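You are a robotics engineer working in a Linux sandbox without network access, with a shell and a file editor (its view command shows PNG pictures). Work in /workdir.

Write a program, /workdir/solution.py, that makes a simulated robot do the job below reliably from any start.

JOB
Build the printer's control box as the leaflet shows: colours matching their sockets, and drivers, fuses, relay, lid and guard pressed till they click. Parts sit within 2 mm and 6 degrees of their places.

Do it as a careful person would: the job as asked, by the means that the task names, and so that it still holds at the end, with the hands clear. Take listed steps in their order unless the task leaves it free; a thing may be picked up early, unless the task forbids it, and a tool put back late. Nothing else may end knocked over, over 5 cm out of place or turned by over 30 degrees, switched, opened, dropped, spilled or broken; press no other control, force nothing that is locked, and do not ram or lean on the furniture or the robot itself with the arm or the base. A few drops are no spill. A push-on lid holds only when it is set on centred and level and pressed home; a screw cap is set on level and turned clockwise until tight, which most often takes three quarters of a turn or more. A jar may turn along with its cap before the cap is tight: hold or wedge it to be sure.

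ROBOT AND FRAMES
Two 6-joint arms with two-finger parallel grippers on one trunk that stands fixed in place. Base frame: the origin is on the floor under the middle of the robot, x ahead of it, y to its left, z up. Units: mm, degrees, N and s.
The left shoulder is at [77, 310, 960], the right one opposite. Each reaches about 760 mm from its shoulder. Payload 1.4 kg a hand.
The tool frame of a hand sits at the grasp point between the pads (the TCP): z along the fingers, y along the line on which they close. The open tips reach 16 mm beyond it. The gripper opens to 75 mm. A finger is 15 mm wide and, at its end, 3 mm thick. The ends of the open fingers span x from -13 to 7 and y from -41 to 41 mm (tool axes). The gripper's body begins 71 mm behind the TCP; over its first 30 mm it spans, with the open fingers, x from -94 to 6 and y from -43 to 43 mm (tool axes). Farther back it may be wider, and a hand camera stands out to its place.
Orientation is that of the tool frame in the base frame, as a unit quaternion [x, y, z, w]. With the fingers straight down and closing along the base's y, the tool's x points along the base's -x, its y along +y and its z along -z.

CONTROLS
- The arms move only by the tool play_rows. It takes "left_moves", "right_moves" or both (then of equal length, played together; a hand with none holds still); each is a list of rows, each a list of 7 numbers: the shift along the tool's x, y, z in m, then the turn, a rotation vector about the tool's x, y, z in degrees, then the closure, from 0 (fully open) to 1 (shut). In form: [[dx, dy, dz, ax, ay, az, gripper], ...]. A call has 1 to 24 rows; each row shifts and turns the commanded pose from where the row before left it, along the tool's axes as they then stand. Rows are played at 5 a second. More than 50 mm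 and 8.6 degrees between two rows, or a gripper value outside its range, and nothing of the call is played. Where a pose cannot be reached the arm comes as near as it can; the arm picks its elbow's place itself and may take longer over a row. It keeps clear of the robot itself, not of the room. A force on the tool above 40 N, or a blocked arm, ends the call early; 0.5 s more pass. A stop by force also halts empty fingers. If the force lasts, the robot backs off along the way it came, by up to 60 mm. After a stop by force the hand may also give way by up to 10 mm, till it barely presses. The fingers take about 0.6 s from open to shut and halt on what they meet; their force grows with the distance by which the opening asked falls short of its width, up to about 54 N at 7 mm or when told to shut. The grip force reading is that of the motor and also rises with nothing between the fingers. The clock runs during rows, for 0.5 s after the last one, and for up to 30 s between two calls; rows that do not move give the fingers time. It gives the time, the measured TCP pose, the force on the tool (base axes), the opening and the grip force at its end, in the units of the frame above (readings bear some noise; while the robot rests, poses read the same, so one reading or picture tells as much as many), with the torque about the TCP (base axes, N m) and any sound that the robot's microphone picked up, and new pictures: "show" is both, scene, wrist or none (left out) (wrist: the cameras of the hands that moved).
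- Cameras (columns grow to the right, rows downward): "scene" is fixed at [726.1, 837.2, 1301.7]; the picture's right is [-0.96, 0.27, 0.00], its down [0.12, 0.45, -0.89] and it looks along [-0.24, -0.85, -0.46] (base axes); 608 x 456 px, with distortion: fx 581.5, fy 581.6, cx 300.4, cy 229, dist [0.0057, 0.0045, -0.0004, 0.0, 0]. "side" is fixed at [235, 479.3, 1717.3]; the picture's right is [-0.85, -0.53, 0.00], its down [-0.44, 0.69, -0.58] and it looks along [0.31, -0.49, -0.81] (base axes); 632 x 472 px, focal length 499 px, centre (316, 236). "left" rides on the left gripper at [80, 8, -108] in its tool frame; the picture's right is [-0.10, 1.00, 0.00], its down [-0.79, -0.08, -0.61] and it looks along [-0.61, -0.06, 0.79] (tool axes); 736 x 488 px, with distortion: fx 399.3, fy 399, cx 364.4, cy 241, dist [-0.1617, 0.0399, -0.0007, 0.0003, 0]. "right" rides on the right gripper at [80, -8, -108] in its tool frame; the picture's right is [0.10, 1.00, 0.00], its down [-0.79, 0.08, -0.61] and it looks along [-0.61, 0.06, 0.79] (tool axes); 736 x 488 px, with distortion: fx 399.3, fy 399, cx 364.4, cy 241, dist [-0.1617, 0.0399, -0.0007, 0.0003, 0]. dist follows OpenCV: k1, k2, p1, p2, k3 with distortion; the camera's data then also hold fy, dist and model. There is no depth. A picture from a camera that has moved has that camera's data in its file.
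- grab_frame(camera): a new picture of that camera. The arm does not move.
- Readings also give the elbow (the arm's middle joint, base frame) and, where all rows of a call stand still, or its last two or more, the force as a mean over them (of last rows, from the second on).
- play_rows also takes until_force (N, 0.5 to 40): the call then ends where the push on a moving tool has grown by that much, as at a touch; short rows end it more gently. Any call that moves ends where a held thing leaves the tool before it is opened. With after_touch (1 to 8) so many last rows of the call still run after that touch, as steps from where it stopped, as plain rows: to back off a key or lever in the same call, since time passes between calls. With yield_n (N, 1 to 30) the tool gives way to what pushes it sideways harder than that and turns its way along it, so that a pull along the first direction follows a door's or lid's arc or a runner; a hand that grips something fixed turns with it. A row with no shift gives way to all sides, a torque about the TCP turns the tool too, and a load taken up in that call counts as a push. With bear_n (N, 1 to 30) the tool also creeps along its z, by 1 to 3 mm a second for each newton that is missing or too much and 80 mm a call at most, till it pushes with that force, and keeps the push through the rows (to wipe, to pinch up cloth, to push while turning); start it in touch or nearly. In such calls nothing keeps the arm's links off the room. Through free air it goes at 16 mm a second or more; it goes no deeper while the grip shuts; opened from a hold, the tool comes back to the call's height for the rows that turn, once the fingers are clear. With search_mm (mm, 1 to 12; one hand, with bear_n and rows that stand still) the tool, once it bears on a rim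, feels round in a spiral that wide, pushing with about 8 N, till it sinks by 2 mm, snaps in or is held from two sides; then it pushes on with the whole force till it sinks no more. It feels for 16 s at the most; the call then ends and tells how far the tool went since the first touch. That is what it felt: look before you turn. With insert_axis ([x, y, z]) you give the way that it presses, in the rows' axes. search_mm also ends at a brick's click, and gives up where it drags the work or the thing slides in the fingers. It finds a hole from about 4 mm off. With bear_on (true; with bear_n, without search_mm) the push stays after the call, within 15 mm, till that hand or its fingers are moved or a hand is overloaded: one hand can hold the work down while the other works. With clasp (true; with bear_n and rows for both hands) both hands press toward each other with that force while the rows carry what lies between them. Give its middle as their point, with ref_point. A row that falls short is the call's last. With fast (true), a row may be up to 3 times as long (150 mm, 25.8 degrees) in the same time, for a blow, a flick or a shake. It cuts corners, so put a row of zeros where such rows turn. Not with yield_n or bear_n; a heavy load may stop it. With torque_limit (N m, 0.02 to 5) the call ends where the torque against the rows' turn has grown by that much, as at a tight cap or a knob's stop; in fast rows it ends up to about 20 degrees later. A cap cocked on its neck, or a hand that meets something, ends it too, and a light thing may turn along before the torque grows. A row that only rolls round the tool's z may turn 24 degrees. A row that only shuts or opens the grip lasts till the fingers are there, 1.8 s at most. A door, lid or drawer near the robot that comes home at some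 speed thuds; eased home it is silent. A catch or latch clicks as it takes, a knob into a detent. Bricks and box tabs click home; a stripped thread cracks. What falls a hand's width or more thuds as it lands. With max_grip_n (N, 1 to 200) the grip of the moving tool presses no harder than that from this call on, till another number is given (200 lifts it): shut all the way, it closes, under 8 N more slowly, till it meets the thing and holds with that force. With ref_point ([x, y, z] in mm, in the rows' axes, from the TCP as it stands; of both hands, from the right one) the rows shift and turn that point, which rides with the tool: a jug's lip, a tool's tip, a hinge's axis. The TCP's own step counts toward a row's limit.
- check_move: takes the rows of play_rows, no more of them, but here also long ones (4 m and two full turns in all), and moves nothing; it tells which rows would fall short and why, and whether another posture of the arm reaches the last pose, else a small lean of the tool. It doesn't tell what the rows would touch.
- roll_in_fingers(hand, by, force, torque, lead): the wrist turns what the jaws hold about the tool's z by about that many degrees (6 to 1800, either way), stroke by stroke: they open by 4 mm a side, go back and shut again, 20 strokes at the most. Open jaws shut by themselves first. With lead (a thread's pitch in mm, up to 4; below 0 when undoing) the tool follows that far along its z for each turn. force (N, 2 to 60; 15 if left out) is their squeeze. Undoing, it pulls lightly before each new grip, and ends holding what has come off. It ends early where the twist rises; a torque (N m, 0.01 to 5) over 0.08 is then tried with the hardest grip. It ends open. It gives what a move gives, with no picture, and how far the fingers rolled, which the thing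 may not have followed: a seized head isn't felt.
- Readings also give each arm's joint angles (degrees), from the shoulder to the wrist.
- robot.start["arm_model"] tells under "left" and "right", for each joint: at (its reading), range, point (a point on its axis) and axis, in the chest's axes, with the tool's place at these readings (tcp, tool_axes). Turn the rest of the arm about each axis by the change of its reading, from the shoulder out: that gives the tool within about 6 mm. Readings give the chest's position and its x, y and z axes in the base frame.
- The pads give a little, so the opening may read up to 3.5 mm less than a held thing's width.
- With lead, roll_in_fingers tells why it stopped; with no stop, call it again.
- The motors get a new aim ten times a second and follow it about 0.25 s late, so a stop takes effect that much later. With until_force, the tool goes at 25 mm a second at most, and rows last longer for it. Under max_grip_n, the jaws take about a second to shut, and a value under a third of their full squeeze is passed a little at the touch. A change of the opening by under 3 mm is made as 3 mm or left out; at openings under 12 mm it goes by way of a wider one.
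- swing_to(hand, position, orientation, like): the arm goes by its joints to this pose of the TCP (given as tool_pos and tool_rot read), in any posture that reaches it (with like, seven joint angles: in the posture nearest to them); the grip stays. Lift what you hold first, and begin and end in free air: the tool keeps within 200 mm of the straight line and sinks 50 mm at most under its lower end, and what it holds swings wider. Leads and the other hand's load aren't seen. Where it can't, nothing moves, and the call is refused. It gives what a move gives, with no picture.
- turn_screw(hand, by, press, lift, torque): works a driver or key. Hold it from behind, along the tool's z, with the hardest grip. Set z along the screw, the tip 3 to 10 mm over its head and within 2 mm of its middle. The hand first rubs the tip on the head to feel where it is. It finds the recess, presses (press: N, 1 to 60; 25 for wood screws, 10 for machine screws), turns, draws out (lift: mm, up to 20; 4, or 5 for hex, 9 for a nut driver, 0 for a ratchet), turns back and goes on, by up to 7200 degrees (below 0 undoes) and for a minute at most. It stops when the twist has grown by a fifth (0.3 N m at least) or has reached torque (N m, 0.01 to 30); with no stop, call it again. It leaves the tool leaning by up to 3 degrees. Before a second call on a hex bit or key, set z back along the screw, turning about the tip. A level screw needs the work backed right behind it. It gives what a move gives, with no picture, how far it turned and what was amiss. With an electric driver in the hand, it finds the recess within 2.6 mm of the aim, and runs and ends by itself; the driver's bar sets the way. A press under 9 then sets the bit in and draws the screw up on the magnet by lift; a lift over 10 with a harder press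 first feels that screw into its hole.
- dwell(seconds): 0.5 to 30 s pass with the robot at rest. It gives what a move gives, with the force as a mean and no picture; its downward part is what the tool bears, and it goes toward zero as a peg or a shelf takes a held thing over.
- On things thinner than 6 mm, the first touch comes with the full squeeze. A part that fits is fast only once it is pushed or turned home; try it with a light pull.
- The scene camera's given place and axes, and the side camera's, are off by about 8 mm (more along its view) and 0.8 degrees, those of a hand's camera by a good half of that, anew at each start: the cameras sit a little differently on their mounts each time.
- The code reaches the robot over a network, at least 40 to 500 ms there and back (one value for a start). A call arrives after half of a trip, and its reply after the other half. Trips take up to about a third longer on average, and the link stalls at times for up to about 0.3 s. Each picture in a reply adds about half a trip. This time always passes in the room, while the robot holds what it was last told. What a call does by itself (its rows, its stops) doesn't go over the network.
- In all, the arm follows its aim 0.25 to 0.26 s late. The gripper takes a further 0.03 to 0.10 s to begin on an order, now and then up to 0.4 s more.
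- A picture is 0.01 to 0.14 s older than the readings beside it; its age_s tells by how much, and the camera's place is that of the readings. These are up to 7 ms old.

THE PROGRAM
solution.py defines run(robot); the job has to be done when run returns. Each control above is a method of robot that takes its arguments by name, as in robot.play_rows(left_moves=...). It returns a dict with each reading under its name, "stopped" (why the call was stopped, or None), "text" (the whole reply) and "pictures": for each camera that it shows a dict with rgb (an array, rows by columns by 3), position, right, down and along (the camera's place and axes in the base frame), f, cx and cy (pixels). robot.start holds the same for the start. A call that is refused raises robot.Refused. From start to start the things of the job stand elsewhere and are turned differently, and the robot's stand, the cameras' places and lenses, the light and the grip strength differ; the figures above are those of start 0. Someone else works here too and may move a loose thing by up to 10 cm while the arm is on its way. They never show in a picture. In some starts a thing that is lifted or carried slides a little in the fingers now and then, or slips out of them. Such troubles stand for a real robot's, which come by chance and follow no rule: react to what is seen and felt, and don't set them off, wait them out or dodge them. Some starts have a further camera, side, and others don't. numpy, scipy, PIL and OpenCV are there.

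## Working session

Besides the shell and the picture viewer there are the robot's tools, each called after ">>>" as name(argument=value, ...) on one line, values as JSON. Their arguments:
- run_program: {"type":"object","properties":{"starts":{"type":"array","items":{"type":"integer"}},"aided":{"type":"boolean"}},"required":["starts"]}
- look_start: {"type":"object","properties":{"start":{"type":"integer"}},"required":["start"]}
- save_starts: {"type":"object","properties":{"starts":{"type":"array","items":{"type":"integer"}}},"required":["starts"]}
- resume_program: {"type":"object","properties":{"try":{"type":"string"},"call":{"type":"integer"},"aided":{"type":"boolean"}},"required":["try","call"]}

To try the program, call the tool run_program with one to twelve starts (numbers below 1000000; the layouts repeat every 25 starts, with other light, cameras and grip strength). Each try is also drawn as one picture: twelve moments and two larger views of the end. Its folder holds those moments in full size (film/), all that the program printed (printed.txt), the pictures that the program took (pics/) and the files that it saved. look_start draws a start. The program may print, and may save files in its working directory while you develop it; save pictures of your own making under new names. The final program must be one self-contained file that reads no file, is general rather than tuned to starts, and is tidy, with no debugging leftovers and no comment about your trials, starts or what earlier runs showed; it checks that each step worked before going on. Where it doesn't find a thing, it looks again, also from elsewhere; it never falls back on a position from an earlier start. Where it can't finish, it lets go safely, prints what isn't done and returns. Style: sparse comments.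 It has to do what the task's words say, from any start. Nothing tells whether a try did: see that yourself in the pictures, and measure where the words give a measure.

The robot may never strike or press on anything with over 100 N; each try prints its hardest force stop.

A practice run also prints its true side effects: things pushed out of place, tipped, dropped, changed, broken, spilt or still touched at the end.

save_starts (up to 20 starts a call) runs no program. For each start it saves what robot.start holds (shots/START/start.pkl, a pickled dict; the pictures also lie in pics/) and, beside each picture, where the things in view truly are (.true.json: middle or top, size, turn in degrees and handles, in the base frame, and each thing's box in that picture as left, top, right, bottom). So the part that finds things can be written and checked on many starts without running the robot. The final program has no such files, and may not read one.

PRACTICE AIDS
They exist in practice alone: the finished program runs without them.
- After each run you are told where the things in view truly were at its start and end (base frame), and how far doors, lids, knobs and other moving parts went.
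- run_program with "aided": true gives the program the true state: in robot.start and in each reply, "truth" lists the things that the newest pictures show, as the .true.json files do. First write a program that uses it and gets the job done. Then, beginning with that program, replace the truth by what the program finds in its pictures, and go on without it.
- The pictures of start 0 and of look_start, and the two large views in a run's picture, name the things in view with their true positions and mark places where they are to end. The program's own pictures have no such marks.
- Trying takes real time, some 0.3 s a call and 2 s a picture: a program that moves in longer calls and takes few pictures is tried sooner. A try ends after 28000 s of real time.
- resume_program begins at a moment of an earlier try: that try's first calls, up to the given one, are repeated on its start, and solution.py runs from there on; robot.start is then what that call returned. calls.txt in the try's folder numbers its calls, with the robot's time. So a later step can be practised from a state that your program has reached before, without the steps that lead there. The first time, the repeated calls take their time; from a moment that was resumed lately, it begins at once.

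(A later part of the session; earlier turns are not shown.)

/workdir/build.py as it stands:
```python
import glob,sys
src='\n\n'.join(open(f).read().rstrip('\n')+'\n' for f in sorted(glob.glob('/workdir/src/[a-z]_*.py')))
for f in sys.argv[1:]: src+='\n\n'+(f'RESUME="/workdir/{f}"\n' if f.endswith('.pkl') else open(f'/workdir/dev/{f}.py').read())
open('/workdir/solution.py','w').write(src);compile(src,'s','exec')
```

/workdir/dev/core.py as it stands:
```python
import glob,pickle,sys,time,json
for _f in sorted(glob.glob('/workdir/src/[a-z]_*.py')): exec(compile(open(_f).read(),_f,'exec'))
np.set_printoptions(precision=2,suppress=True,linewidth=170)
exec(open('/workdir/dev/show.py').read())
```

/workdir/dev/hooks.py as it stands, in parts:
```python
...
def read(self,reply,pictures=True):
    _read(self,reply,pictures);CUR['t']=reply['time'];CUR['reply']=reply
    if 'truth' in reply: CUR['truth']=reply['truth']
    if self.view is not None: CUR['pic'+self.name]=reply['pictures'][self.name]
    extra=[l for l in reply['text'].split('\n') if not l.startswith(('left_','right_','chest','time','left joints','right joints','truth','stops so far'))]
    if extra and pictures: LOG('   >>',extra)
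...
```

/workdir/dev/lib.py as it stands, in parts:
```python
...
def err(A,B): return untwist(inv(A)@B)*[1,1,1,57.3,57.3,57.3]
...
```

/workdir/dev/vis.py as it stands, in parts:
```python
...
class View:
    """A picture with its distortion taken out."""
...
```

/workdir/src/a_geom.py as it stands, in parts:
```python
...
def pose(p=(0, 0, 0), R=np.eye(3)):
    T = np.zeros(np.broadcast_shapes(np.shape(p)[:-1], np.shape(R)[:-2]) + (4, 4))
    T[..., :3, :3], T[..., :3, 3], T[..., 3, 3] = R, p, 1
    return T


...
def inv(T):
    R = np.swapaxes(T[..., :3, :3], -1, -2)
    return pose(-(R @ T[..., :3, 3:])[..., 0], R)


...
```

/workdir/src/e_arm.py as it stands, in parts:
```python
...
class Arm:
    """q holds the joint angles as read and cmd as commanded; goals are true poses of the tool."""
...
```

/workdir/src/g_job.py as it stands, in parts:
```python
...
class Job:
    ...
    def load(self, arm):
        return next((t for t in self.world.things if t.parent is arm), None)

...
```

```bash
cd /workdir && sed -n 160,174p runs/043_start37/log.txt | cut -c1-200; cat > /tmp/s.py <<'E'
import pickle,glob,numpy as np
np.set_printoptions(precision=2,suppress=True,linewidth=200)
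for f in glob.glob('/workdir/runs/043*/syncs.pkl'):
    fh=open(f,'rb')
    try:
        while 1:
            a=pickle.load(fh)
            if np.abs(a[2]).max()>.55: print(f[14:25],a[0],a[1],a[2],a[3],round(a[4],1))
    except EOFError: pass
E
python /tmp/s.py; awk '/PLAN driver 4/,/HOME driver 4/' runs/043_start26/log.txt | grep -v "look\|  + " | cut -c1-150
```

```text
 434.1       + board 0.63,s0 n566
 435.0   creep True 0
 435.8   look067 l driver 3 0.68,s0 n118
 435.8       + board 0.63,s0 n566
 435.8  lined driver 3 [-0.  0.] [ 1.18  2.66 12.22 -4.42  1.23 -0.11]
 437.7   sink [0.4  0.66 6.93] [-0.8   0.09  1.21]
 439.3   press 3 5.60 [0.28 0.31] [0.16 0.07 4.23]
 440.8   press 7 4.48 [ 0.49 -0.07] [ 0.28 -0.16  7.33]
 442.4   press 11 3.65 [ 1.08 -0.1 ] [ 1.69 -0.93 12.07]
 443.9   press 15 2.24 [ 0.98 -0.22] [ 0.93 -0.29 16.05]
 445.5    >> ['heard: snap']
 445.5   press 18 -0.69 [ 0.75 -0.53] [ 1.71 -1.08 18.88]
 451.3   look068 l board 0.64,s1 n537; driver 3 0.62,s2 n157
 451.3 HOME driver 3 [-0.07 -0.03 -0.01  0.03 -0.29  0.09]
 451.3 PLAN driver 4 left w 12.0 tilt 12 3 [ -1.  25. 122.  20.  89.  -4.] [42. 52. 71. 54. 94. 38.] to [370.   2. 765.] yaw -97 up 0.99 cpu 0.0
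043_start37 right [-24.18  -0.09 107.08  68.11  90.7   -3.11] [-0.17  0.76  0.19  0.07 -0.35 -0.03] False 0.8
043_start39 right [-25.01  -0.2  108.38  69.64  87.9   -3.89] [-0.11  0.6  -0.14 -0.24  0.06  0.13] False 0.9
043_start41 left [ 46.28  58.49  56.19  41.99 107.39  41.93] [ 0.08  0.05 -0.66  0.32  0.13  0.05] False 1.3
043_start41 right [-25.75   1.81 106.86  72.11  90.24  -8.85] [-0.04  0.65 -0.23 -0.16  0.32  0.44] False 0.9
043_start40 right [ 49.98  54.51  53.81  53.48  78.1  -38.92] [ 0.07  0.27 -0.65  0.42 -0.09  0.14] False 0.9
043_start40 right [ 49.99  54.53  53.76  53.51  78.1  -38.92] [ 0.06  0.25 -0.6   0.4  -0.09  0.14] False 1.0
043_start40 right [ 49.99  54.53  53.76  53.51  78.1  -38.92] [ 0.06  0.25 -0.6   0.42 -0.11 -0.02] False 0.9
043_start40 right [ 49.99  54.53  53.76  53.51  78.1  -38.92] [ 0.06  0.25 -0.6   0.42 -0.11 -0.02] False 1.0
043_start38 right [ 20.29  45.11  80.7   51.22  84.82 -70.4 ] [-0.01  0.37 -0.64  0.32  0.02  0.07] False 1.4
043_start38 right [ 43.78  46.3   68.68  59.67  86.14 -43.23] [-0.07  0.44 -0.76  0.38 -0.03 -0.05] False 1.4
043_start38 right [ 43.68  46.34  68.5   59.1   85.83 -43.35] [-0.04  0.44 -0.71  0.35  0.05  0.03] False 1.3
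043_start38 right [ 43.68  46.37  68.45  59.1   85.83 -43.35] [-0.03  0.43 -0.7   0.36  0.05  0.04] False 1.3
043_start38 right [ 43.68  46.35  68.46  59.1   85.83 -43.35] [-0.04  0.42 -0.7   0.39  0.05  0.03] False 1.4
043_start38 right [ 43.68  46.38  68.4   59.11  85.83 -43.35] [-0.05  0.41 -0.68  0.39  0.05  0.02] False 1.4
043_start38 right [ 43.74  46.02  68.35  59.66  85.82 -43.25] [-0.07  0.32 -0.56  0.33 -0.05 -0.04] False 1.4
043_start38 right [ 43.64  46.23  68.48  58.8   85.36 -43.25] [-0.08  0.45 -0.8   0.51 -0.05 -0.1 ] False 1.3
043_start26 right [-25.18   0.73 107.22  69.65  88.36  -6.74] [-0.18  0.21 -0.11 -0.57 -0.01  0.29] False 0.8
 525.0 PLAN driver 4 left w 12.0 tilt 14 6 [ -6.  42.  93.  29.  89. -11.] [32. 60. 56. 61. 99. 60.] to [453.  35. 764.] yaw -59 up 0.99 cpu 0.0
 540.8   creep True 2
 545.4  took driver 4 11.2 [-0.1   1.09  0.77  0.5   0.12 -0.16]
 567.4   creep True 8
 572.1   creep True 2
 574.1   creep True 0
 575.9   creep True 0
 579.1   creep False 1
 582.3  lined driver 4 [ 0. -0.] [-2.4  -1.12 15.88 -8.08  3.18 -0.1 ]
 584.3   sink [-6.65 -3.28  5.86] [ 0.54 -0.31  1.23]
 596.1   creep True 3
 596.9  lined driver 4 [ 0. -0.] [ 1.97  1.28 11.18 -7.85  3.08  0.  ]
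 599.4   sink [-0.56 -0.04  5.41] [-1.79  1.42  2.11]
 601.0   press 3 3.75 [-0.08  0.22] [ 1.85 -0.73  5.25]
 602.6   press 7 3.06 [-0.49 -0.61] [ 0.    0.38 10.  ]
 604.2   press 11 2.73 [-0.1  -1.07] [ 0.86  0.4  13.07]
 605.8   press 15 2.43 [-0.08 -1.94] [ 1.99  0.12 17.69]
 607.5   press 18 0.96 [-1.49 -3.02] [ 2.87  0.03 21.3 ]
 609.1   press 21 0.44 [-1.39 -3.53] [ 1.1   1.4  23.26]
 610.7   press 24 0.13 [-1.88 -4.31] [ 2.72  0.15 26.21]
 612.3   press 27 -2.67 [-2.48 -5.29] [ 4.39  0.01 28.71]
 627.2   creep False 0
 627.2  lined driver 4 [ 0. -1.] [ 0.06  0.03  8.34 -7.51  8.06  1.34]
 629.0   sink [-1.5  -0.1   3.39] [-3.06  1.92  0.65]
 630.6   press 3 -0.62 [-1.05 -0.11] [-0.8   0.74  2.47]
 632.2   press 7 -3.82 [-0.85  0.59] [1.3  0.45 9.2 ]
 633.8   press 11 -5.78 [-0.46  0.23] [ 3.99 -1.16 15.23]
 635.4   press 15 -6.77 [-0.62 -0.53] [ 3.92 -0.13 18.52]
 637.0    >> ['heard: snap']
 637.0   press 18 -9.64 [-1.11 -1.26] [ 2.61  1.61 19.4 ]
 642.9 HOME driver 4 [ 0.08 -0.01 -0.01 -0.01 -0.01  0.13]
```

```bash
cd /workdir && awk '/PLAN lid/,/HOME guard/' runs/043_start38/log.txt | cut -c1-150 | head -120; awk '/PLAN driver 4/,/HOME driver 4/' runs/043_start26/log.txt | cut -c1-150
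```

```text
 794.8 PLAN lid right w 52 tilt 6 6 [ 20.  46.  80.  51.  85. -71.] [39. 50. 70. 54. 94. 42.] to [398.  -1. 766.] yaw -90 up 1.00 cpu 0.0
 803.0   look102 r lid 0.83,s2 n330
 806.8   look103 r lid 0.77,s1 n367
 810.4   look104 r lid 0.69,s1 n353
 815.0   creep True 2
 820.1   look105 r lid 0.69,s2 n343
 820.1  took lid 51.3 [ 0.26  0.6   0.22 -0.2  -0.23  0.32]
 827.3   look106 r lid 0.65,s1 n343
 827.3       + case 0.74,s3 n236
 827.3       + board NO 0.32,s24/0.40,s1/0.43,s2 n177
 833.2   look107 r lid 0.66,s0 n343
 833.2       + case 0.77,s1 n137
 836.4   look108 r lid 0.66,s0 n343
 836.4       + case 0.74,s0 n100
 839.8   creep False 1
 839.8  lined lid [-0.  0.] [-0.25 -0.18  5.25 -0.79 -0.37  0.01]
 841.9   sink [ 0.48 -0.94  2.98] [-1.42 -1.07  0.13]
 843.7   press 3 0.94 [ 0.57 -0.58] [-0.74 -0.47  3.71]
 845.5   press 7 0.21 [ 0.24 -0.2 ] [0.24 0.14 7.38]
 847.4   press 11 -0.89 [ 0.71 -0.22] [-0.43 -0.13 13.19]
 849.2    >> ['heard: snap']
 849.2   press 15 -1.70 [ 1.09 -1.51] [ 0.35 -1.08 17.21]
 855.7   look109 r case 0.79,s0 n64; lid 0.78,s2 n360
 855.7 HOME lid [-0.13  0.22  0.02  0.14  0.07 -0.05]
 855.7 PLAN fan right w 40 tilt 6 6 [ -7.  43.  92.  39.  86. -51.] [ 44.  48.  70.  56.  86. -43.] to [397.  -1. 805.] yaw 90 up 1.00 cpu 0.0
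 861.8   look110 r fan 0.74,s1 n189
 865.3   look111 r fan 0.77,s1 n185
 868.9   look112 r fan 0.71,s1 n179
 875.1   creep True 3
 880.6   look113 r fan 0.68,s1 n152
 880.6  took fan 39.6 [ 0.45 -0.05 -0.62  0.14  0.41 -0.  ]
 887.7   look114 r fan 0.57,s1 n152
 887.7       + lid 0.81,s4 n203
 890.8   look115 r fan 0.57,s0 n152
 890.8       + lid 0.80,s3 n229
 895.9   creep True 2
 896.9   look116 r fan 0.56,s0 n152
 896.9       + lid 0.76,s0 n192
 898.2   creep True 0
 899.3   look117 r fan 0.57,s0 n153
 899.3       + lid 0.76,s0 n190
 900.6   creep True 0
 901.6   look118 r fan 0.58,s0 n153
 901.6       + lid 0.77,s0 n190
 903.0   creep True 0
 904.0   look119 r fan 0.58,s0 n153
 904.0       + lid 0.76,s0 n190
 905.4   creep True 0
 906.4   look120 r fan 0.56,s0/0.56,s0 n153
 906.4       + lid 0.76,s0 n190
 906.4  lined fan [-0.  0.] [ 0.53 -0.44 21.33  0.07 -0.21 -0.05]
 909.2   sink [-0.04 -0.15 16.94] [-0.38 -0.06  1.05]
 911.0   press 1.5 15.42 [-0.19  0.04] [-0.14 -0.1   1.21]
 912.9   press 2.5 11.84 [ 0.15 -0.3 ] [0.26 0.03 1.35]
 914.7   press 3 5.12 [0.16 0.07] [-0.09 -0.24  0.92]
 916.5   press 4 -0.15 [0.01 0.21] [-0.75 -1.1   3.55]
 923.2   look121 r lid 0.83,s0 n206; fan 0.78,s1 n172
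 923.2 HOME fan [-0.27  0.34  0.49 -0.06  0.12  0.03]
 923.2 PLAN guard right w 40 tilt 6 6 [-1. 52. 77. 44. 91.  2.] [ 44.  47.  69.  57.  86. -43.] to [397.  -1. 815.] yaw 90 up 1.00 cpu 0.0
 930.5   look122 r guard 0.95,s4 n327
 934.0   look123 r guard 0.92,s2 n318
 937.5   look124 r guard 0.88,s1 n308
 944.2   creep True 3
 949.2   look125 r guard 0.84,s1 n284
 949.2  took guard 39.0 [-0.61 -0.12 -0.66  0.04  0.35 -0.1 ]
 956.2   look126 r guard 0.80,s0 n284
 956.2       + lid 0.81,s1 n175
 959.5   look127 r guard 0.78,s1 n284
 959.5       + lid 0.77,s1 n191
 967.8   creep True 4
 968.9   look128 r guard 0.82,s0 n284
 968.9       + lid 0.78,s0 n154
 975.1   creep True 3
 976.1   look129 r guard 0.81,s0 n284
 976.1       + lid 0.79,s1 n154
 977.5   creep True 0
 978.5   look130 r guard 0.81,s0 n284
 978.5       + lid 0.80,s0 n154
 979.9   creep True 0
 980.9   look131 r guard 0.81,s0 n284
 980.9       + lid 0.79,s0 n154
 982.3   creep True 0
 983.3   look132 r guard 0.81,s0 n284
 983.3       + lid 0.79,s0 n154
 983.3  lined guard [-0.  0.] [ 0.71 -0.27 11.49  0.12 -0.55 -0.19]
 985.6   sink [ 0.58 -0.32  7.68] [-0.32 -0.23  1.14]
 987.5   press 3 4.65 [ 0.38 -0.15] [0.53 0.22 2.76]
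 989.3   press 7 1.04 [0.12 0.09] [-0.16 -0.05  8.28]
 991.2   press 11 0.63 [0.37 0.37] [ 1.72  1.41 15.57]
 993.0   press 15 0.22 [0.05 0.73] [-0.71 -0.48 17.02]
 994.8   press 18 -0.02 [0.25 0.98] [ 0.71  0.23 20.74]
 996.7    >> ['heard: snap']
 996.7   press 21 -1.06 [0.43 0.78] [-0.34 -0.38 23.26]
1003.4   look133 r lid 0.83,s0 n183; guard 0.91,s4 n319
1003.4 HOME guard [ 0.28  0.01  0.23  0.   -0.07 -0.06]
 525.0 PLAN driver 4 left w 12.0 tilt 14 6 [ -6.  42.  93.  29.  89. -11.] [32. 60. 56. 61. 99. 60.] to [453.  35. 764.] yaw -59 up 0.99 cpu 0.0
 530.6   look076 l driver 4 0.73,s0 n185
 533.8   look077 l driver 4 0.80,s1 n183
 537.0   look078 l driver 4 0.79,s1 n179
 540.8   creep True 2
 545.4   look079 l driver 4 0.73,s4 n106
 545.4  took driver 4 11.2 [-0.1   1.09  0.77  0.5   0.12 -0.16]
 551.0   look080 l driver 4 0.66,s0 n110
 551.0       + board 0.59,s0 n460
 554.0   look081 l driver 4 0.70,s0 n105
 554.0       + board 0.58,s1 n457
 567.4   creep True 8
 568.2   look082 l driver 4 0.64,s0 n106
 568.2       + board 0.57,s10 n459
 572.1   creep True 2
 573.0   look083 l driver 4 0.65,s0 n104
 573.0       + board 0.58,s2 n458
 574.1   creep True 0
 574.9   look084 l driver 4 0.67,s0 n103
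 574.9       + board 0.58,s1 n458
 575.9   creep True 0
 576.7   look085 l driver 4 0.66,s0 n103
 576.7       + board 0.57,s0 n457
 579.1   creep False 1
 582.3   look086 l driver 4 0.69,s0 n103
 582.3       + board 0.57,s1 n469
 582.3  lined driver 4 [ 0. -0.] [-2.4  -1.12 15.88 -8.08  3.18 -0.1 ]
 584.3   sink [-6.65 -3.28  5.86] [ 0.54 -0.31  1.23]
 586.5   look087 l case 0.78,s9 n222; board 0.55,s1/0.55,s0 n492
 590.2   look088 l driver 4 0.69,s0 n108
 590.2       + board 0.59,s1 n462
 596.1   creep True 3
 596.9   look089 l driver 4 0.69,s0 n104
 596.9       + board 0.56,s1/0.56,s0 n451
 596.9  lined driver 4 [ 0. -0.] [ 1.97  1.28 11.18 -7.85  3.08  0.  ]
 599.4   sink [-0.56 -0.04  5.41] [-1.79  1.42  2.11]
 601.0   press 3 3.75 [-0.08  0.22] [ 1.85 -0.73  5.25]
 602.6   press 7 3.06 [-0.49 -0.61] [ 0.    0.38 10.  ]
 604.2   press 11 2.73 [-0.1  -1.07] [ 0.86  0.4  13.07]
 605.8   press 15 2.43 [-0.08 -1.94] [ 1.99  0.12 17.69]
 607.5   press 18 0.96 [-1.49 -3.02] [ 2.87  0.03 21.3 ]
 609.1   press 21 0.44 [-1.39 -3.53] [ 1.1   1.4  23.26]
 610.7   press 24 0.13 [-1.88 -4.31] [ 2.72  0.15 26.21]
 612.3   press 27 -2.67 [-2.48 -5.29] [ 4.39  0.01 28.71]
 614.9   look090 l driver 4 0.61,s1 n106
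 614.9       + board 0.24,s2/0.28,s17/0.51,s10 n453
 619.1   look091 l case 0.32,s29/0.34,s2/0.76,s9 n217; board 0.56,s7/0.55,s5 n443
 624.5   look092 l driver 4 0.65,s0 n122
 624.5       + board 0.40,s52/0.48,s79/0.53,s5 n475
 627.2   creep False 0
 627.2  lined driver 4 [ 0. -1.] [ 0.06  0.03  8.34 -7.51  8.06  1.34]
 629.0   sink [-1.5  -0.1   3.39] [-3.06  1.92  0.65]
 630.6   press 3 -0.62 [-1.05 -0.11] [-0.8   0.74  2.47]
 632.2   press 7 -3.82 [-0.85  0.59] [1.3  0.45 9.2 ]
 633.8   press 11 -5.78 [-0.46  0.23] [ 3.99 -1.16 15.23]
 635.4   press 15 -6.77 [-0.62 -0.53] [ 3.92 -0.13 18.52]
 637.0    >> ['heard: snap']
 637.0   press 18 -9.64 [-1.11 -1.26] [ 2.61  1.61 19.4 ]
 642.9   look093 l board 0.30,s3/0.34,s14/0.56,s4 n468; driver 4 0.63,s0 n159
 642.9 HOME driver 4 [ 0.08 -0.01 -0.01 -0.01 -0.01  0.13]
```

```bash
cd /workdir && ls runs/043_start38 | grep -v "^look" | head -30; tail -30 runs/043_start38/calls.txt | cut -c1-400; ls runs/043_start38/pics | tail -5; cat runs/043_start38/pics/$(ls runs/043_start38/pics | grep json | tail -1) | head -c 1200
```

```text
calls.txt
film
film.png
log.txt
nudges.pkl
pics
printed.txt
solution.py
state_002_board.pkl
state_078_driver1.pkl
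state_106_driver2.pkl
state_136_driver3.pkl
state_173_driver4.pkl
state_196_redfuse.pkl
state_223_yellowfuse.pkl
state_248_relay.pkl
state_302_lid.pkl
state_325_fan.pkl
state_357_guard.pkl
syncs.pkl
370 959.5 s play_rows
371 960.9 s swing_to
372 962.9 s play_rows
373 964.5 s play_rows
374 966.2 s play_rows
375 967.8 s play_rows
376 968.9 s play_rows
377 970.2 s swing_to
378 971.8 s play_rows
379 973.5 s play_rows
380 975.1 s play_rows
381 976.1 s play_rows
382 977.5 s swing_to
383 978.5 s play_rows
384 979.9 s swing_to
385 980.9 s play_rows
386 982.3 s swing_to
387 983.3 s play_rows
388 985.6 s play_rows
389 987.5 s play_rows
390 989.3 s play_rows
391 991.2 s play_rows
392 993.0 s play_rows
393 994.8 s play_rows
394 996.7 s play_rows
395 998.3 s play_rows
396 999.9 s play_rows
397 1003.4 s play_rows
398 1009.6 s play_rows
399 1011.4 s play_rows
437_right.png
439_right.json
439_right.png
449_right.json
449_right.png
{"position": [401.6, -94.9, 976.0], "right": [-0.9988, -0.0443, -0.0201], "down": [-0.0455, 0.709, 0.7038], "along": [-0.0169, 0.7038, -0.7102], "f": 399.3, "cx": 364.4, "cy": 241.0, "fy": 399.0, "dist": [-0.1617, 0.0399, -0.0007, 0.0003, 0], "model": "radial", "age_s": 0.103}
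```

```bash
cd /workdir && cat > dev/t67.py <<'E'
exec(open('/workdir/dev/lib.py').read())
M={'left':[],'right':[]}
for s in range(25):
    st=pickle.load(open(f'/workdir/shots/{s}/start.pkl','rb'))
    for h in M:
        T=pose(st[h+'_tool_pos'],Rotation.from_quat(st[h+'_tool_rot']).as_matrix())
        v=View(st['pictures'][h]);M[h].append(inv(T)@v.given)
        if s<3: print(st[h+'_tool_rot'],st[h+'_tool_pos'],st[h+'_joint angles'],v.given[:3,3])
for h in M:
    E=np.array([err(np.eye(4),m@inv(M[h][0])) for m in M[h]]);E-=E.mean(0);print(h,E.std(0),np.abs(E).max(0));print(E[:8])
E
python dev/t67.py
```

```text
[-0.005, 1.0, -0.003, -0.004] [270.0, 455.6, 1005.2] [-31.6, 6.4, 0.0, 92.2, 82.0, 90.0, -30.9] [ 190.7  463.2 1113.8]
[-0.009, 1.0, 0.007, -0.002] [312.6, -109.5, 966.8] [32.4, 17.6, 0.0, 87.2, 75.0, 89.2, 31.5] [ 233.9 -121.  1075.7]
[-0.007, 1.0, 0.003, -0.004] [225.5, 505.1, 963.6] [-44.2, 4.9, 0.0, 103.3, 71.9, 90.5, -43.4] [ 146.5  511.8 1072. ]
[-0.008, 1.0, -0.002, 0.002] [263.7, -69.0, 966.9] [43.3, 14.6, 0.0, 91.0, 74.3, 90.3, 42.4] [ 183.   -78.4 1074.8]
[0.009, 1.0, -0.008, -0.002] [301.8, 135.1, 967.2] [29.7, 12.5, 0.0, 93.6, 73.6, 89.1, 28.6] [ 222.7  146.4 1075.1]
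[-0.008, 1.0, 0.002, 0.004] [262.7, -76.6, 998.5] [42.4, 13.1, 0.0, 85.6, 80.8, 90.2, 41.5] [ 181.8  -87.  1106.4]
left [0.32 0.28 0.36 0.06 0.07 0.06] [0.93 0.61 1.5  0.13 0.15 0.13]
[[ 0.28 -0.09 -0.27 -0.02 -0.06 -0.  ]
 [-0.02  0.49  0.03  0.04 -0.04  0.01]
 [-0.19 -0.08 -0.09  0.09 -0.11  0.13]
 [ 0.18 -0.06 -0.31 -0.09 -0.05  0.07]
 [ 0.03  0.27 -0.38 -0.   -0.15  0.05]
 [-0.37  0.29 -0.23  0.    0.1  -0.1 ]
 [-0.13  0.31  0.13 -0.03 -0.12  0.05]
 [ 0.32 -0.21  0.01  0.03  0.03 -0.08]]
right [0.71 0.54 0.37 0.07 0.08 0.07] [1.35 1.25 1.43 0.17 0.15 0.17]
[[-0.45 -0.95 -0.54  0.09 -0.08  0.1 ]
 [ 0.78 -0.46  0.05 -0.09 -0.02 -0.  ]
 [ 0.48 -1.25 -0.35  0.17 -0.05  0.12]
 [-0.58  0.13  0.1  -0.16  0.06  0.06]
 [-0.7  -0.72 -0.11 -0.   -0.1   0.01]
 [ 0.99 -0.13 -0.24  0.14  0.03 -0.02]
 [-0.53 -0.43 -0.17  0.01 -0.13  0.13]
 [-0.76 -0.01 -0.2  -0.01 -0.06 -0.02]]
```

```bash
cd /workdir && cat >> dev/hooks.py <<'E'
_read2=Arm.read
def _read3(self,reply,pictures=True):
    _read2(self,reply,pictures)
    if self.view is not None and hasattr(self,'mount'):
        k=self.name+'_'
        with open('both.pkl','ab') as fh: pickle.dump((self.name,reply[k+'tool_pos'],reply[k+'tool_rot'],reply[k+'joint angles'],self.view.given,self.mount,self.width,self.q),fh)
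Arm.read=_read3
E
python build.py show hooks
```

```text
(no output)
```

>>> run_program(starts=[43,44])

```text
start 43: the program ran to its end; ended at 1150 s after 357 calls; force stops 1, the hardest at 56 N; side effects: mr red lead in was pushed out of place; mr red lead out was pushed out of place; mr red lead was pushed out of place; picture: runs/044_start43/film.png
truly, at the start (base frame, mm): controller case middle [600.0, -7.0, 761.0], turned -13.0 degrees; main board middle [532.0, 196.0, 765.0], turned -87.0 degrees; case fan middle [501.0, -399.0, 759.0], turned 105.0 degrees; stepper driver middle [490.0, 334.0, 765.0], turned -87.0 degrees; stepper driver middle [492.0, 292.0, 765.0], turned -87.0 degrees; stepper driver middle [555.0, 337.0, 765.0], turned -87.0 degrees; stepper driver middle [557.0, 295.0, 765.0], turned -87.0 degrees; blade fuse middle [488.0, 382.0, 764.0], turned -87.0 degrees; blade fuse middle [552.0, 385.0, 764.0], turned -87.0 degrees; relay middle [595.0, -464.0, 758.0], turned 117.0 degrees; case lid middle [527.0, -170.0, 781.0], turned 171.0 degrees; fan guard middle [543.0, -321.0, 758.0], turned 72.0 degrees; lid tray middle [524.0, -262.0, 754.0], turned -90.0 degrees; board tray middle [523.0, 274.0, 755.0], turned -87.0 degrees
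truly, at the end (base frame, mm): controller case middle [394.0, -213.0, 760.0], turned -89.0 degrees; main board middle [393.0, -213.0, 771.0], turned -89.0 degrees; case fan middle [549.0, -556.0, 759.0], turned 125.0 degrees; stepper driver middle [413.0, -177.0, 775.0], turned -88.0 degrees; stepper driver middle [413.0, -201.0, 775.0], turned -89.0 degrees; stepper driver middle [415.0, -249.0, 775.0], turned -88.0 degrees; stepper driver middle [414.0, -224.0, 775.0], turned -88.0 degrees; blade fuse middle [372.0, -176.0, 772.0], turned -89.0 degrees; blade fuse middle [481.0, 263.0, 753.0], turned -14.0 degrees; relay middle [637.0, -567.0, 758.0], turned 109.0 degrees; case lid middle [496.0, -331.0, 781.0], turned -169.0 degrees; fan guard middle [562.0, -468.0, 758.0], turned 92.0 degrees; lid tray middle [525.0, -420.0, 754.0], turned -70.0 degrees; red lead middle [568.0, -607.0, 752.0]; green lead middle [552.0, -643.0, 752.0]; blue lead middle [540.0, -683.0, 752.0]
truly, parts that move: brass insert slides from 0 (shut) to 3 (open) mm: 0 at the start, 0 to 0 on the way, 0 at the end
Again with the yellow fuse: the board is not where it was.
Stopped: not found: case.
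Not done: yellow fuse, relay, lid, fan, guard
t 1150.1

start 44: the program ran to its end; ended at 1163 s after 484 calls; force stops 1, the hardest at 40 N; side effects: none; picture: runs/044_start44/film.png
truly, at the start (base frame, mm): controller case middle [493.0, -100.0, 761.0], turned -89.0 degrees; main board middle [423.0, 89.0, 765.0], turned -94.0 degrees; case fan middle [363.0, -431.0, 759.0], turned 120.0 degrees; stepper driver middle [398.0, 231.0, 765.0], turned -94.0 degrees; stepper driver middle [395.0, 189.0, 765.0], turned -94.0 degrees; stepper driver middle [463.0, 227.0, 765.0], turned -94.0 degrees; stepper driver middle [460.0, 185.0, 765.0], turned -94.0 degrees; blade fuse middle [401.0, 279.0, 764.0], turned -94.0 degrees; blade fuse middle [466.0, 274.0, 764.0], turned -94.0 degrees; relay middle [402.0, -504.0, 762.0], turned -94.0 degrees; case lid middle [426.0, -277.0, 781.0], turned -92.0 degrees; fan guard middle [481.0, -489.0, 758.0], turned -17.0 degrees; board tray middle [424.0, 167.0, 755.0], turned -94.0 degrees; lid tray middle [419.0, -354.0, 754.0], turned -92.0 degrees; leaflet middle [726.0, -115.0, 919.0], turned -90.0 degrees; soldering iron middle [675.0, -340.0, 789.0], turned -90.0 degrees
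truly, at the end (base frame, mm): controller case middle [362.0, -71.0, 761.0], turned -90.0 degrees; main board middle [362.0, -71.0, 772.0], turned -90.0 degrees; case fan middle [362.0, -71.0, 811.0], turned -90.0 degrees; stepper driver middle [383.0, -107.0, 776.0], turned -90.0 degrees; stepper driver middle [383.0, -83.0, 776.0], turned -90.0 degrees; stepper driver middle [383.0, -35.0, 776.0], turned -91.0 degrees; stepper driver middle [383.0, -59.0, 776.0], turned -90.0 degrees; blade fuse middle [342.0, -32.0, 774.0], turned -90.0 degrees; blade fuse middle [342.0, -50.0, 774.0], turned -90.0 degrees; relay middle [342.0, -102.0, 776.0], turned -90.0 degrees; case lid middle [362.0, -71.0, 795.0], turned -90.0 degrees; fan guard middle [362.0, -71.0, 821.0], turned 180.0 degrees; lid tray middle [419.0, -355.0, 754.0], turned -92.0 degrees; board tray middle [424.0, 167.0, 755.0], turned -94.0 degrees; red lead middle [433.0, -620.0, 752.0]; red plug middle [524.0, -603.0, 755.0], turned 1.0 degrees
truly, parts that move: brass insert slides from 0 (shut) to 3 (open) mm: 0 at the start, 0 to 0 on the way, 0 at the end; cell charger test button slides from 0 (shut) to 3 (open) mm: -0 at the start, -0 to -0 on the way, -0 at the end; test fan turns from 0 (shut) to 360 (open) degrees: 0 at the start, 0 to 0 on the way, 0 at the end
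Again with the driver 3: the left arm was stopped: stopped in row 1 (left hand): the force on the tool passed its limit at 40 N (the readings are from after the stop); the commanded pose is now the measured one.
The control box is built.
t 1163.1
```

```bash
cd /workdir && awk '/PLAN red fuse/,/SEARCHED/' runs/044_start43/log.txt | cut -c1-230 | head -90
```

```text
 568.2 PLAN red fuse left w 6.3 tilt 5 6 [-11.  52.  73.  50.  87.  -9.] [28. 51. 73. 52. 92. 28.] to [443.  69. 763.] yaw 90 up 1.00 cpu 0.0
 575.2   look071 l red fuse 0.78,s2 n50
 578.8   look072 l red fuse 0.78,s6 n50
 581.9   look073 l red fuse 0.70,s1 n49
 589.7   creep True 4
 594.7   look074 l red fuse 0.74,s0 n26
 594.7  took red fuse 5.3 [ 0.13 -1.26 -0.1  -0.19 -0.02 -0.12]
 600.1   look075 l red fuse 0.70,s0 n26
 600.1       + board 0.63,s1 n469
 603.5   look076 l red fuse 0.61,s0 n21
 603.5       + board 0.62,s0 n385
 610.3   creep True 3
 611.2   look077 l red fuse 0.66,s0 n26
 611.2       + board 0.63,s0 n379
 611.2  lined red fuse [0. 0.] [-0.97 -1.89 10.7   0.44  0.31 -0.2 ]
 613.5   sink [-0.25 -0.92  7.46] [-0.79  0.55  1.76]
 615.2   press 3 6.93 [-0.35 -0.32] [ 0.84 -0.7   3.39]
 617.0   press 7 6.71 [ 0.05 -0.37] [-0.06  0.18  8.98]
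 618.8   press 11 5.08 [0.08 1.44] [-2.19  1.33 12.41]
 620.5    >> ['heard: snap']
 620.5   press 15 1.16 [0.62 1.96] [ 0.58 -0.04 15.37]
 627.0   look078 l board 0.62,s0 n407; red fuse 0.74,s1 n39
 627.0 HOME red fuse [-0.09 -0.16  0.12  0.1  -0.04 -0.01]
 627.0 PLAN yellow fuse left w 6.3 tilt 12 12 [-11.  62.  55.  53.  85.  -8.] [32. 48. 79. 44. 95. 31.] to [443.  50. 764.] yaw 90 up 1.00 cpu 0.0
 632.8   look079 l yellow fuse 0.90,s0 n50
 636.2   look080 l yellow fuse 0.87,s0 n49
 639.4   look081 l yellow fuse 0.72,s0 n53
 642.1   creep True 1
 647.0   look082 l yellow fuse 0.65,s0 n28
 647.0  took yellow fuse 5.1 [-0.2   0.79 -0.48  0.19  0.15  0.04]
 652.8   look083 l yellow fuse 0.73,s0 n29
 652.8       + board NO 0.01,s0/0.01,s0/0.01,s0 n398
 652.8       + case NO 0.07,s22/0.06,s16/0.01,s0 n338
 652.8 TROUBLE the board is not where it was
 673.3   look084 r lid NO 0.02,s0 n245; lid NO 0.05,s8 n148
 677.3   look085 r 
 681.3   look086 r 
 686.1   look087 r 
 691.1   look088 r 
 698.2   look089 r 
 702.1   look090 r lid NO 0.05,s5 n400; lid NO 0.16,s30 n351
 702.1   ident case [ 379. -226.  765.] None 0.62 c0.43 n1433 s1  cpu 4.8
 711.5   look091 r lid NO 0.05,s0 n260; lid NO 0.05,s0 n259
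 711.5   ident case [ 378. -226.  765.] None 0.61 c0.44 n1411 s0  cpu 5.6
 725.2   look092 r 
 732.4   look093 r lid NO 0.02,s0 n413; lid NO 0.02,s0 n412
 740.1   look094 r 
 748.0   look095 r 
 756.9   look096 l 
 765.5   look097 r 
 770.2   look098 r lid NO 0.14,s31 n405; lid NO 0.14,s21 n405
 770.2   ident case [ 378. -227.  765.] None 0.60 c0.44 n1449 s1  cpu 4.6
 779.3   look099 r lid NO 0.05,s0 n261; lid NO 0.05,s0 n261
 779.3   ident case [ 378. -225.  765.] None 0.62 c0.45 n1402 s0  cpu 5.1
 790.9   look100 r 
 795.7   look101 r 
 795.7   ident case [ 541. -644.  765.] None 0.14 c0.05 n1319 s20  cpu 4.9
 803.9   look102 r 
 803.9   ident case [ 536. -644.  765.] None 0.13 c0.05 n1302 s18  cpu 5.1
 813.1   look103 r 
 817.4   look104 r 
 817.4   ident case [ 539. -645.  765.] None 0.13 c0.04 n1350 s20  cpu 4.6
 825.2   look105 r 
 825.2   ident case [ 535. -645.  765.] None 0.13 c0.05 n1323 s17  cpu 5.3
 838.9   look106 r 
 842.1   look107 r 
 846.1   look108 r 
 851.0   look109 r lid NO 0.02,s0 n94
 856.0   look110 r 
 861.9   look111 r 
 866.2   look112 r lid NO 0.05,s4 n403; lid NO 0.12,s25 n330
 866.2   ident case [ 379. -225.  765.] None 0.62 c0.43 n1430 s0  cpu 5.3
 876.3   look113 r lid NO 0.05,s0 n280; lid NO 0.05,s0 n280
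 876.3   ident case [ 378. -226.  765.] None 0.61 c0.45 n1415 s0  cpu 6.2
 890.0   look114 r 
 897.4   look115 r lid NO 0.10,s26 n423; lid NO 0.10,s22 n422
 909.5   look116 l 
 920.1   look117 r 
 930.2   look118 l 
 939.6   look119 r 
 944.6   look120 r 
 944.6   ident case [ 542. -643.  765.] None 0.14 c0.05 n1322 s9  cpu 5.8
 953.7   look121 r 
 953.7   ident case [ 536. -645.  765.] None 0.14 c0.05 n1304 s9  cpu 5.5
 963.7   look122 r 
 968.5   look123 r 
 968.5   ident case [ 540. -645.  765.] None 0.14 c0.05 n1304 s12  cpu 5.1
 976.7   look124 r 
 976.7   ident case [ 536. -645.  765.] None 0.13 c0.06 n1326 s21  cpu 5.7
 986.6   look125 r 
```

View /workdir/runs/044_start43/film.png

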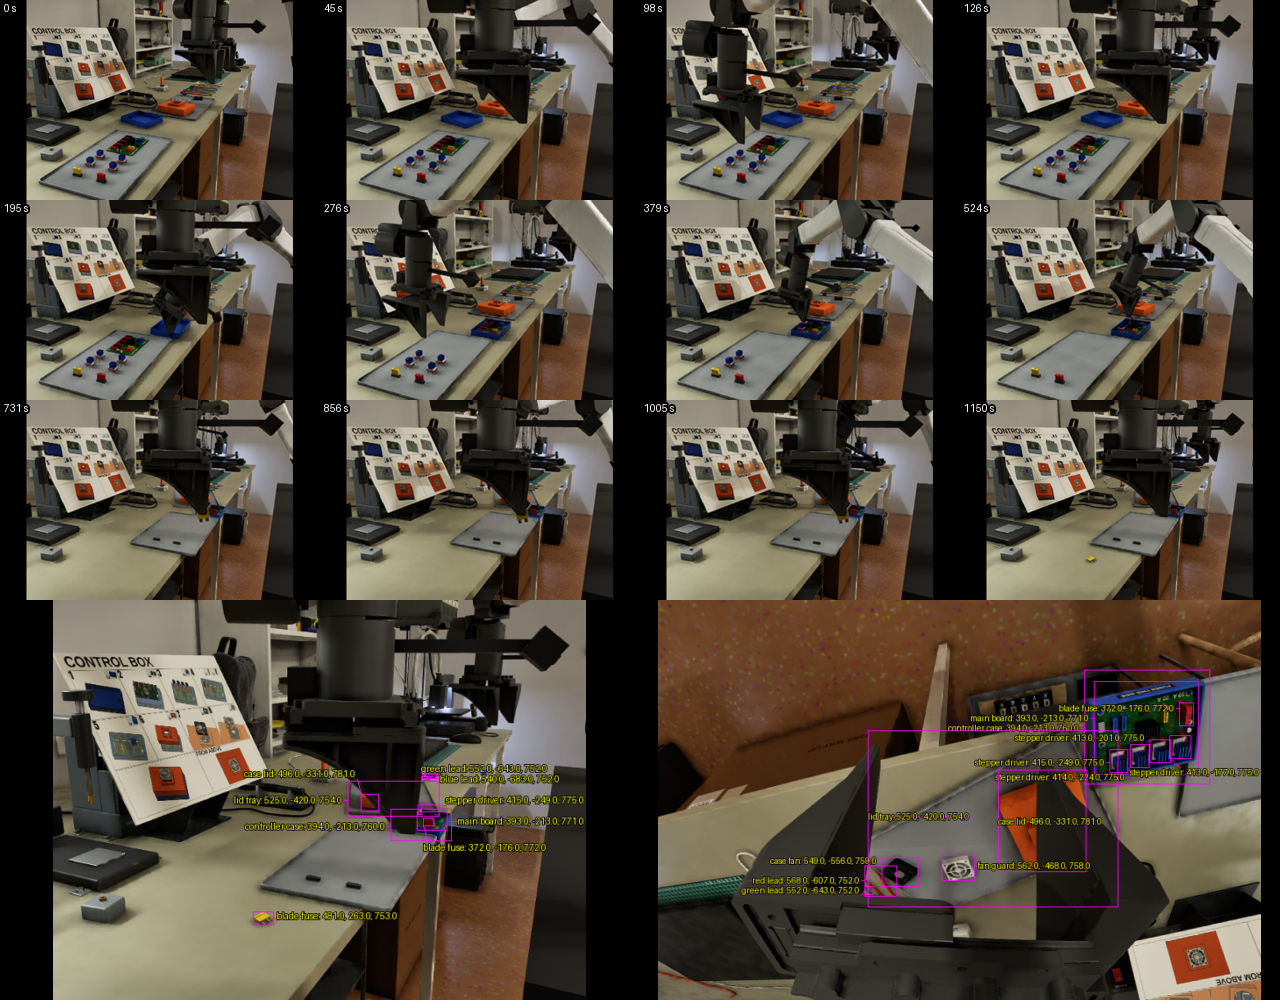

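```bash
cd /workdir && rm -f v/a.png && python dev/lk.py 044_start43 81,82,83,74; cat dev/lk.py
```

```text
import sys,cv2,numpy as np,glob
exec(open('/workdir/dev/show.py').read())
d=glob.glob('/workdir/runs/%s*'%sys.argv[1])[0];ns=[int(a) for a in sys.argv[2].split(',')];mode=sys.argv[3] if len(sys.argv)>3 else 'f'
ims=[cv2.imread(f'{d}/look{n:03d}.jpg') for n in ns]
if mode=='c': sheet([i[250:700,340:840] for i in ims],3,'/workdir/v/a.png',label=ns)
else: sheet(ims,2 if len(ns)<5 else 3,'/workdir/v/a.png',.7 if len(ns)<5 else .5,label=ns)
```

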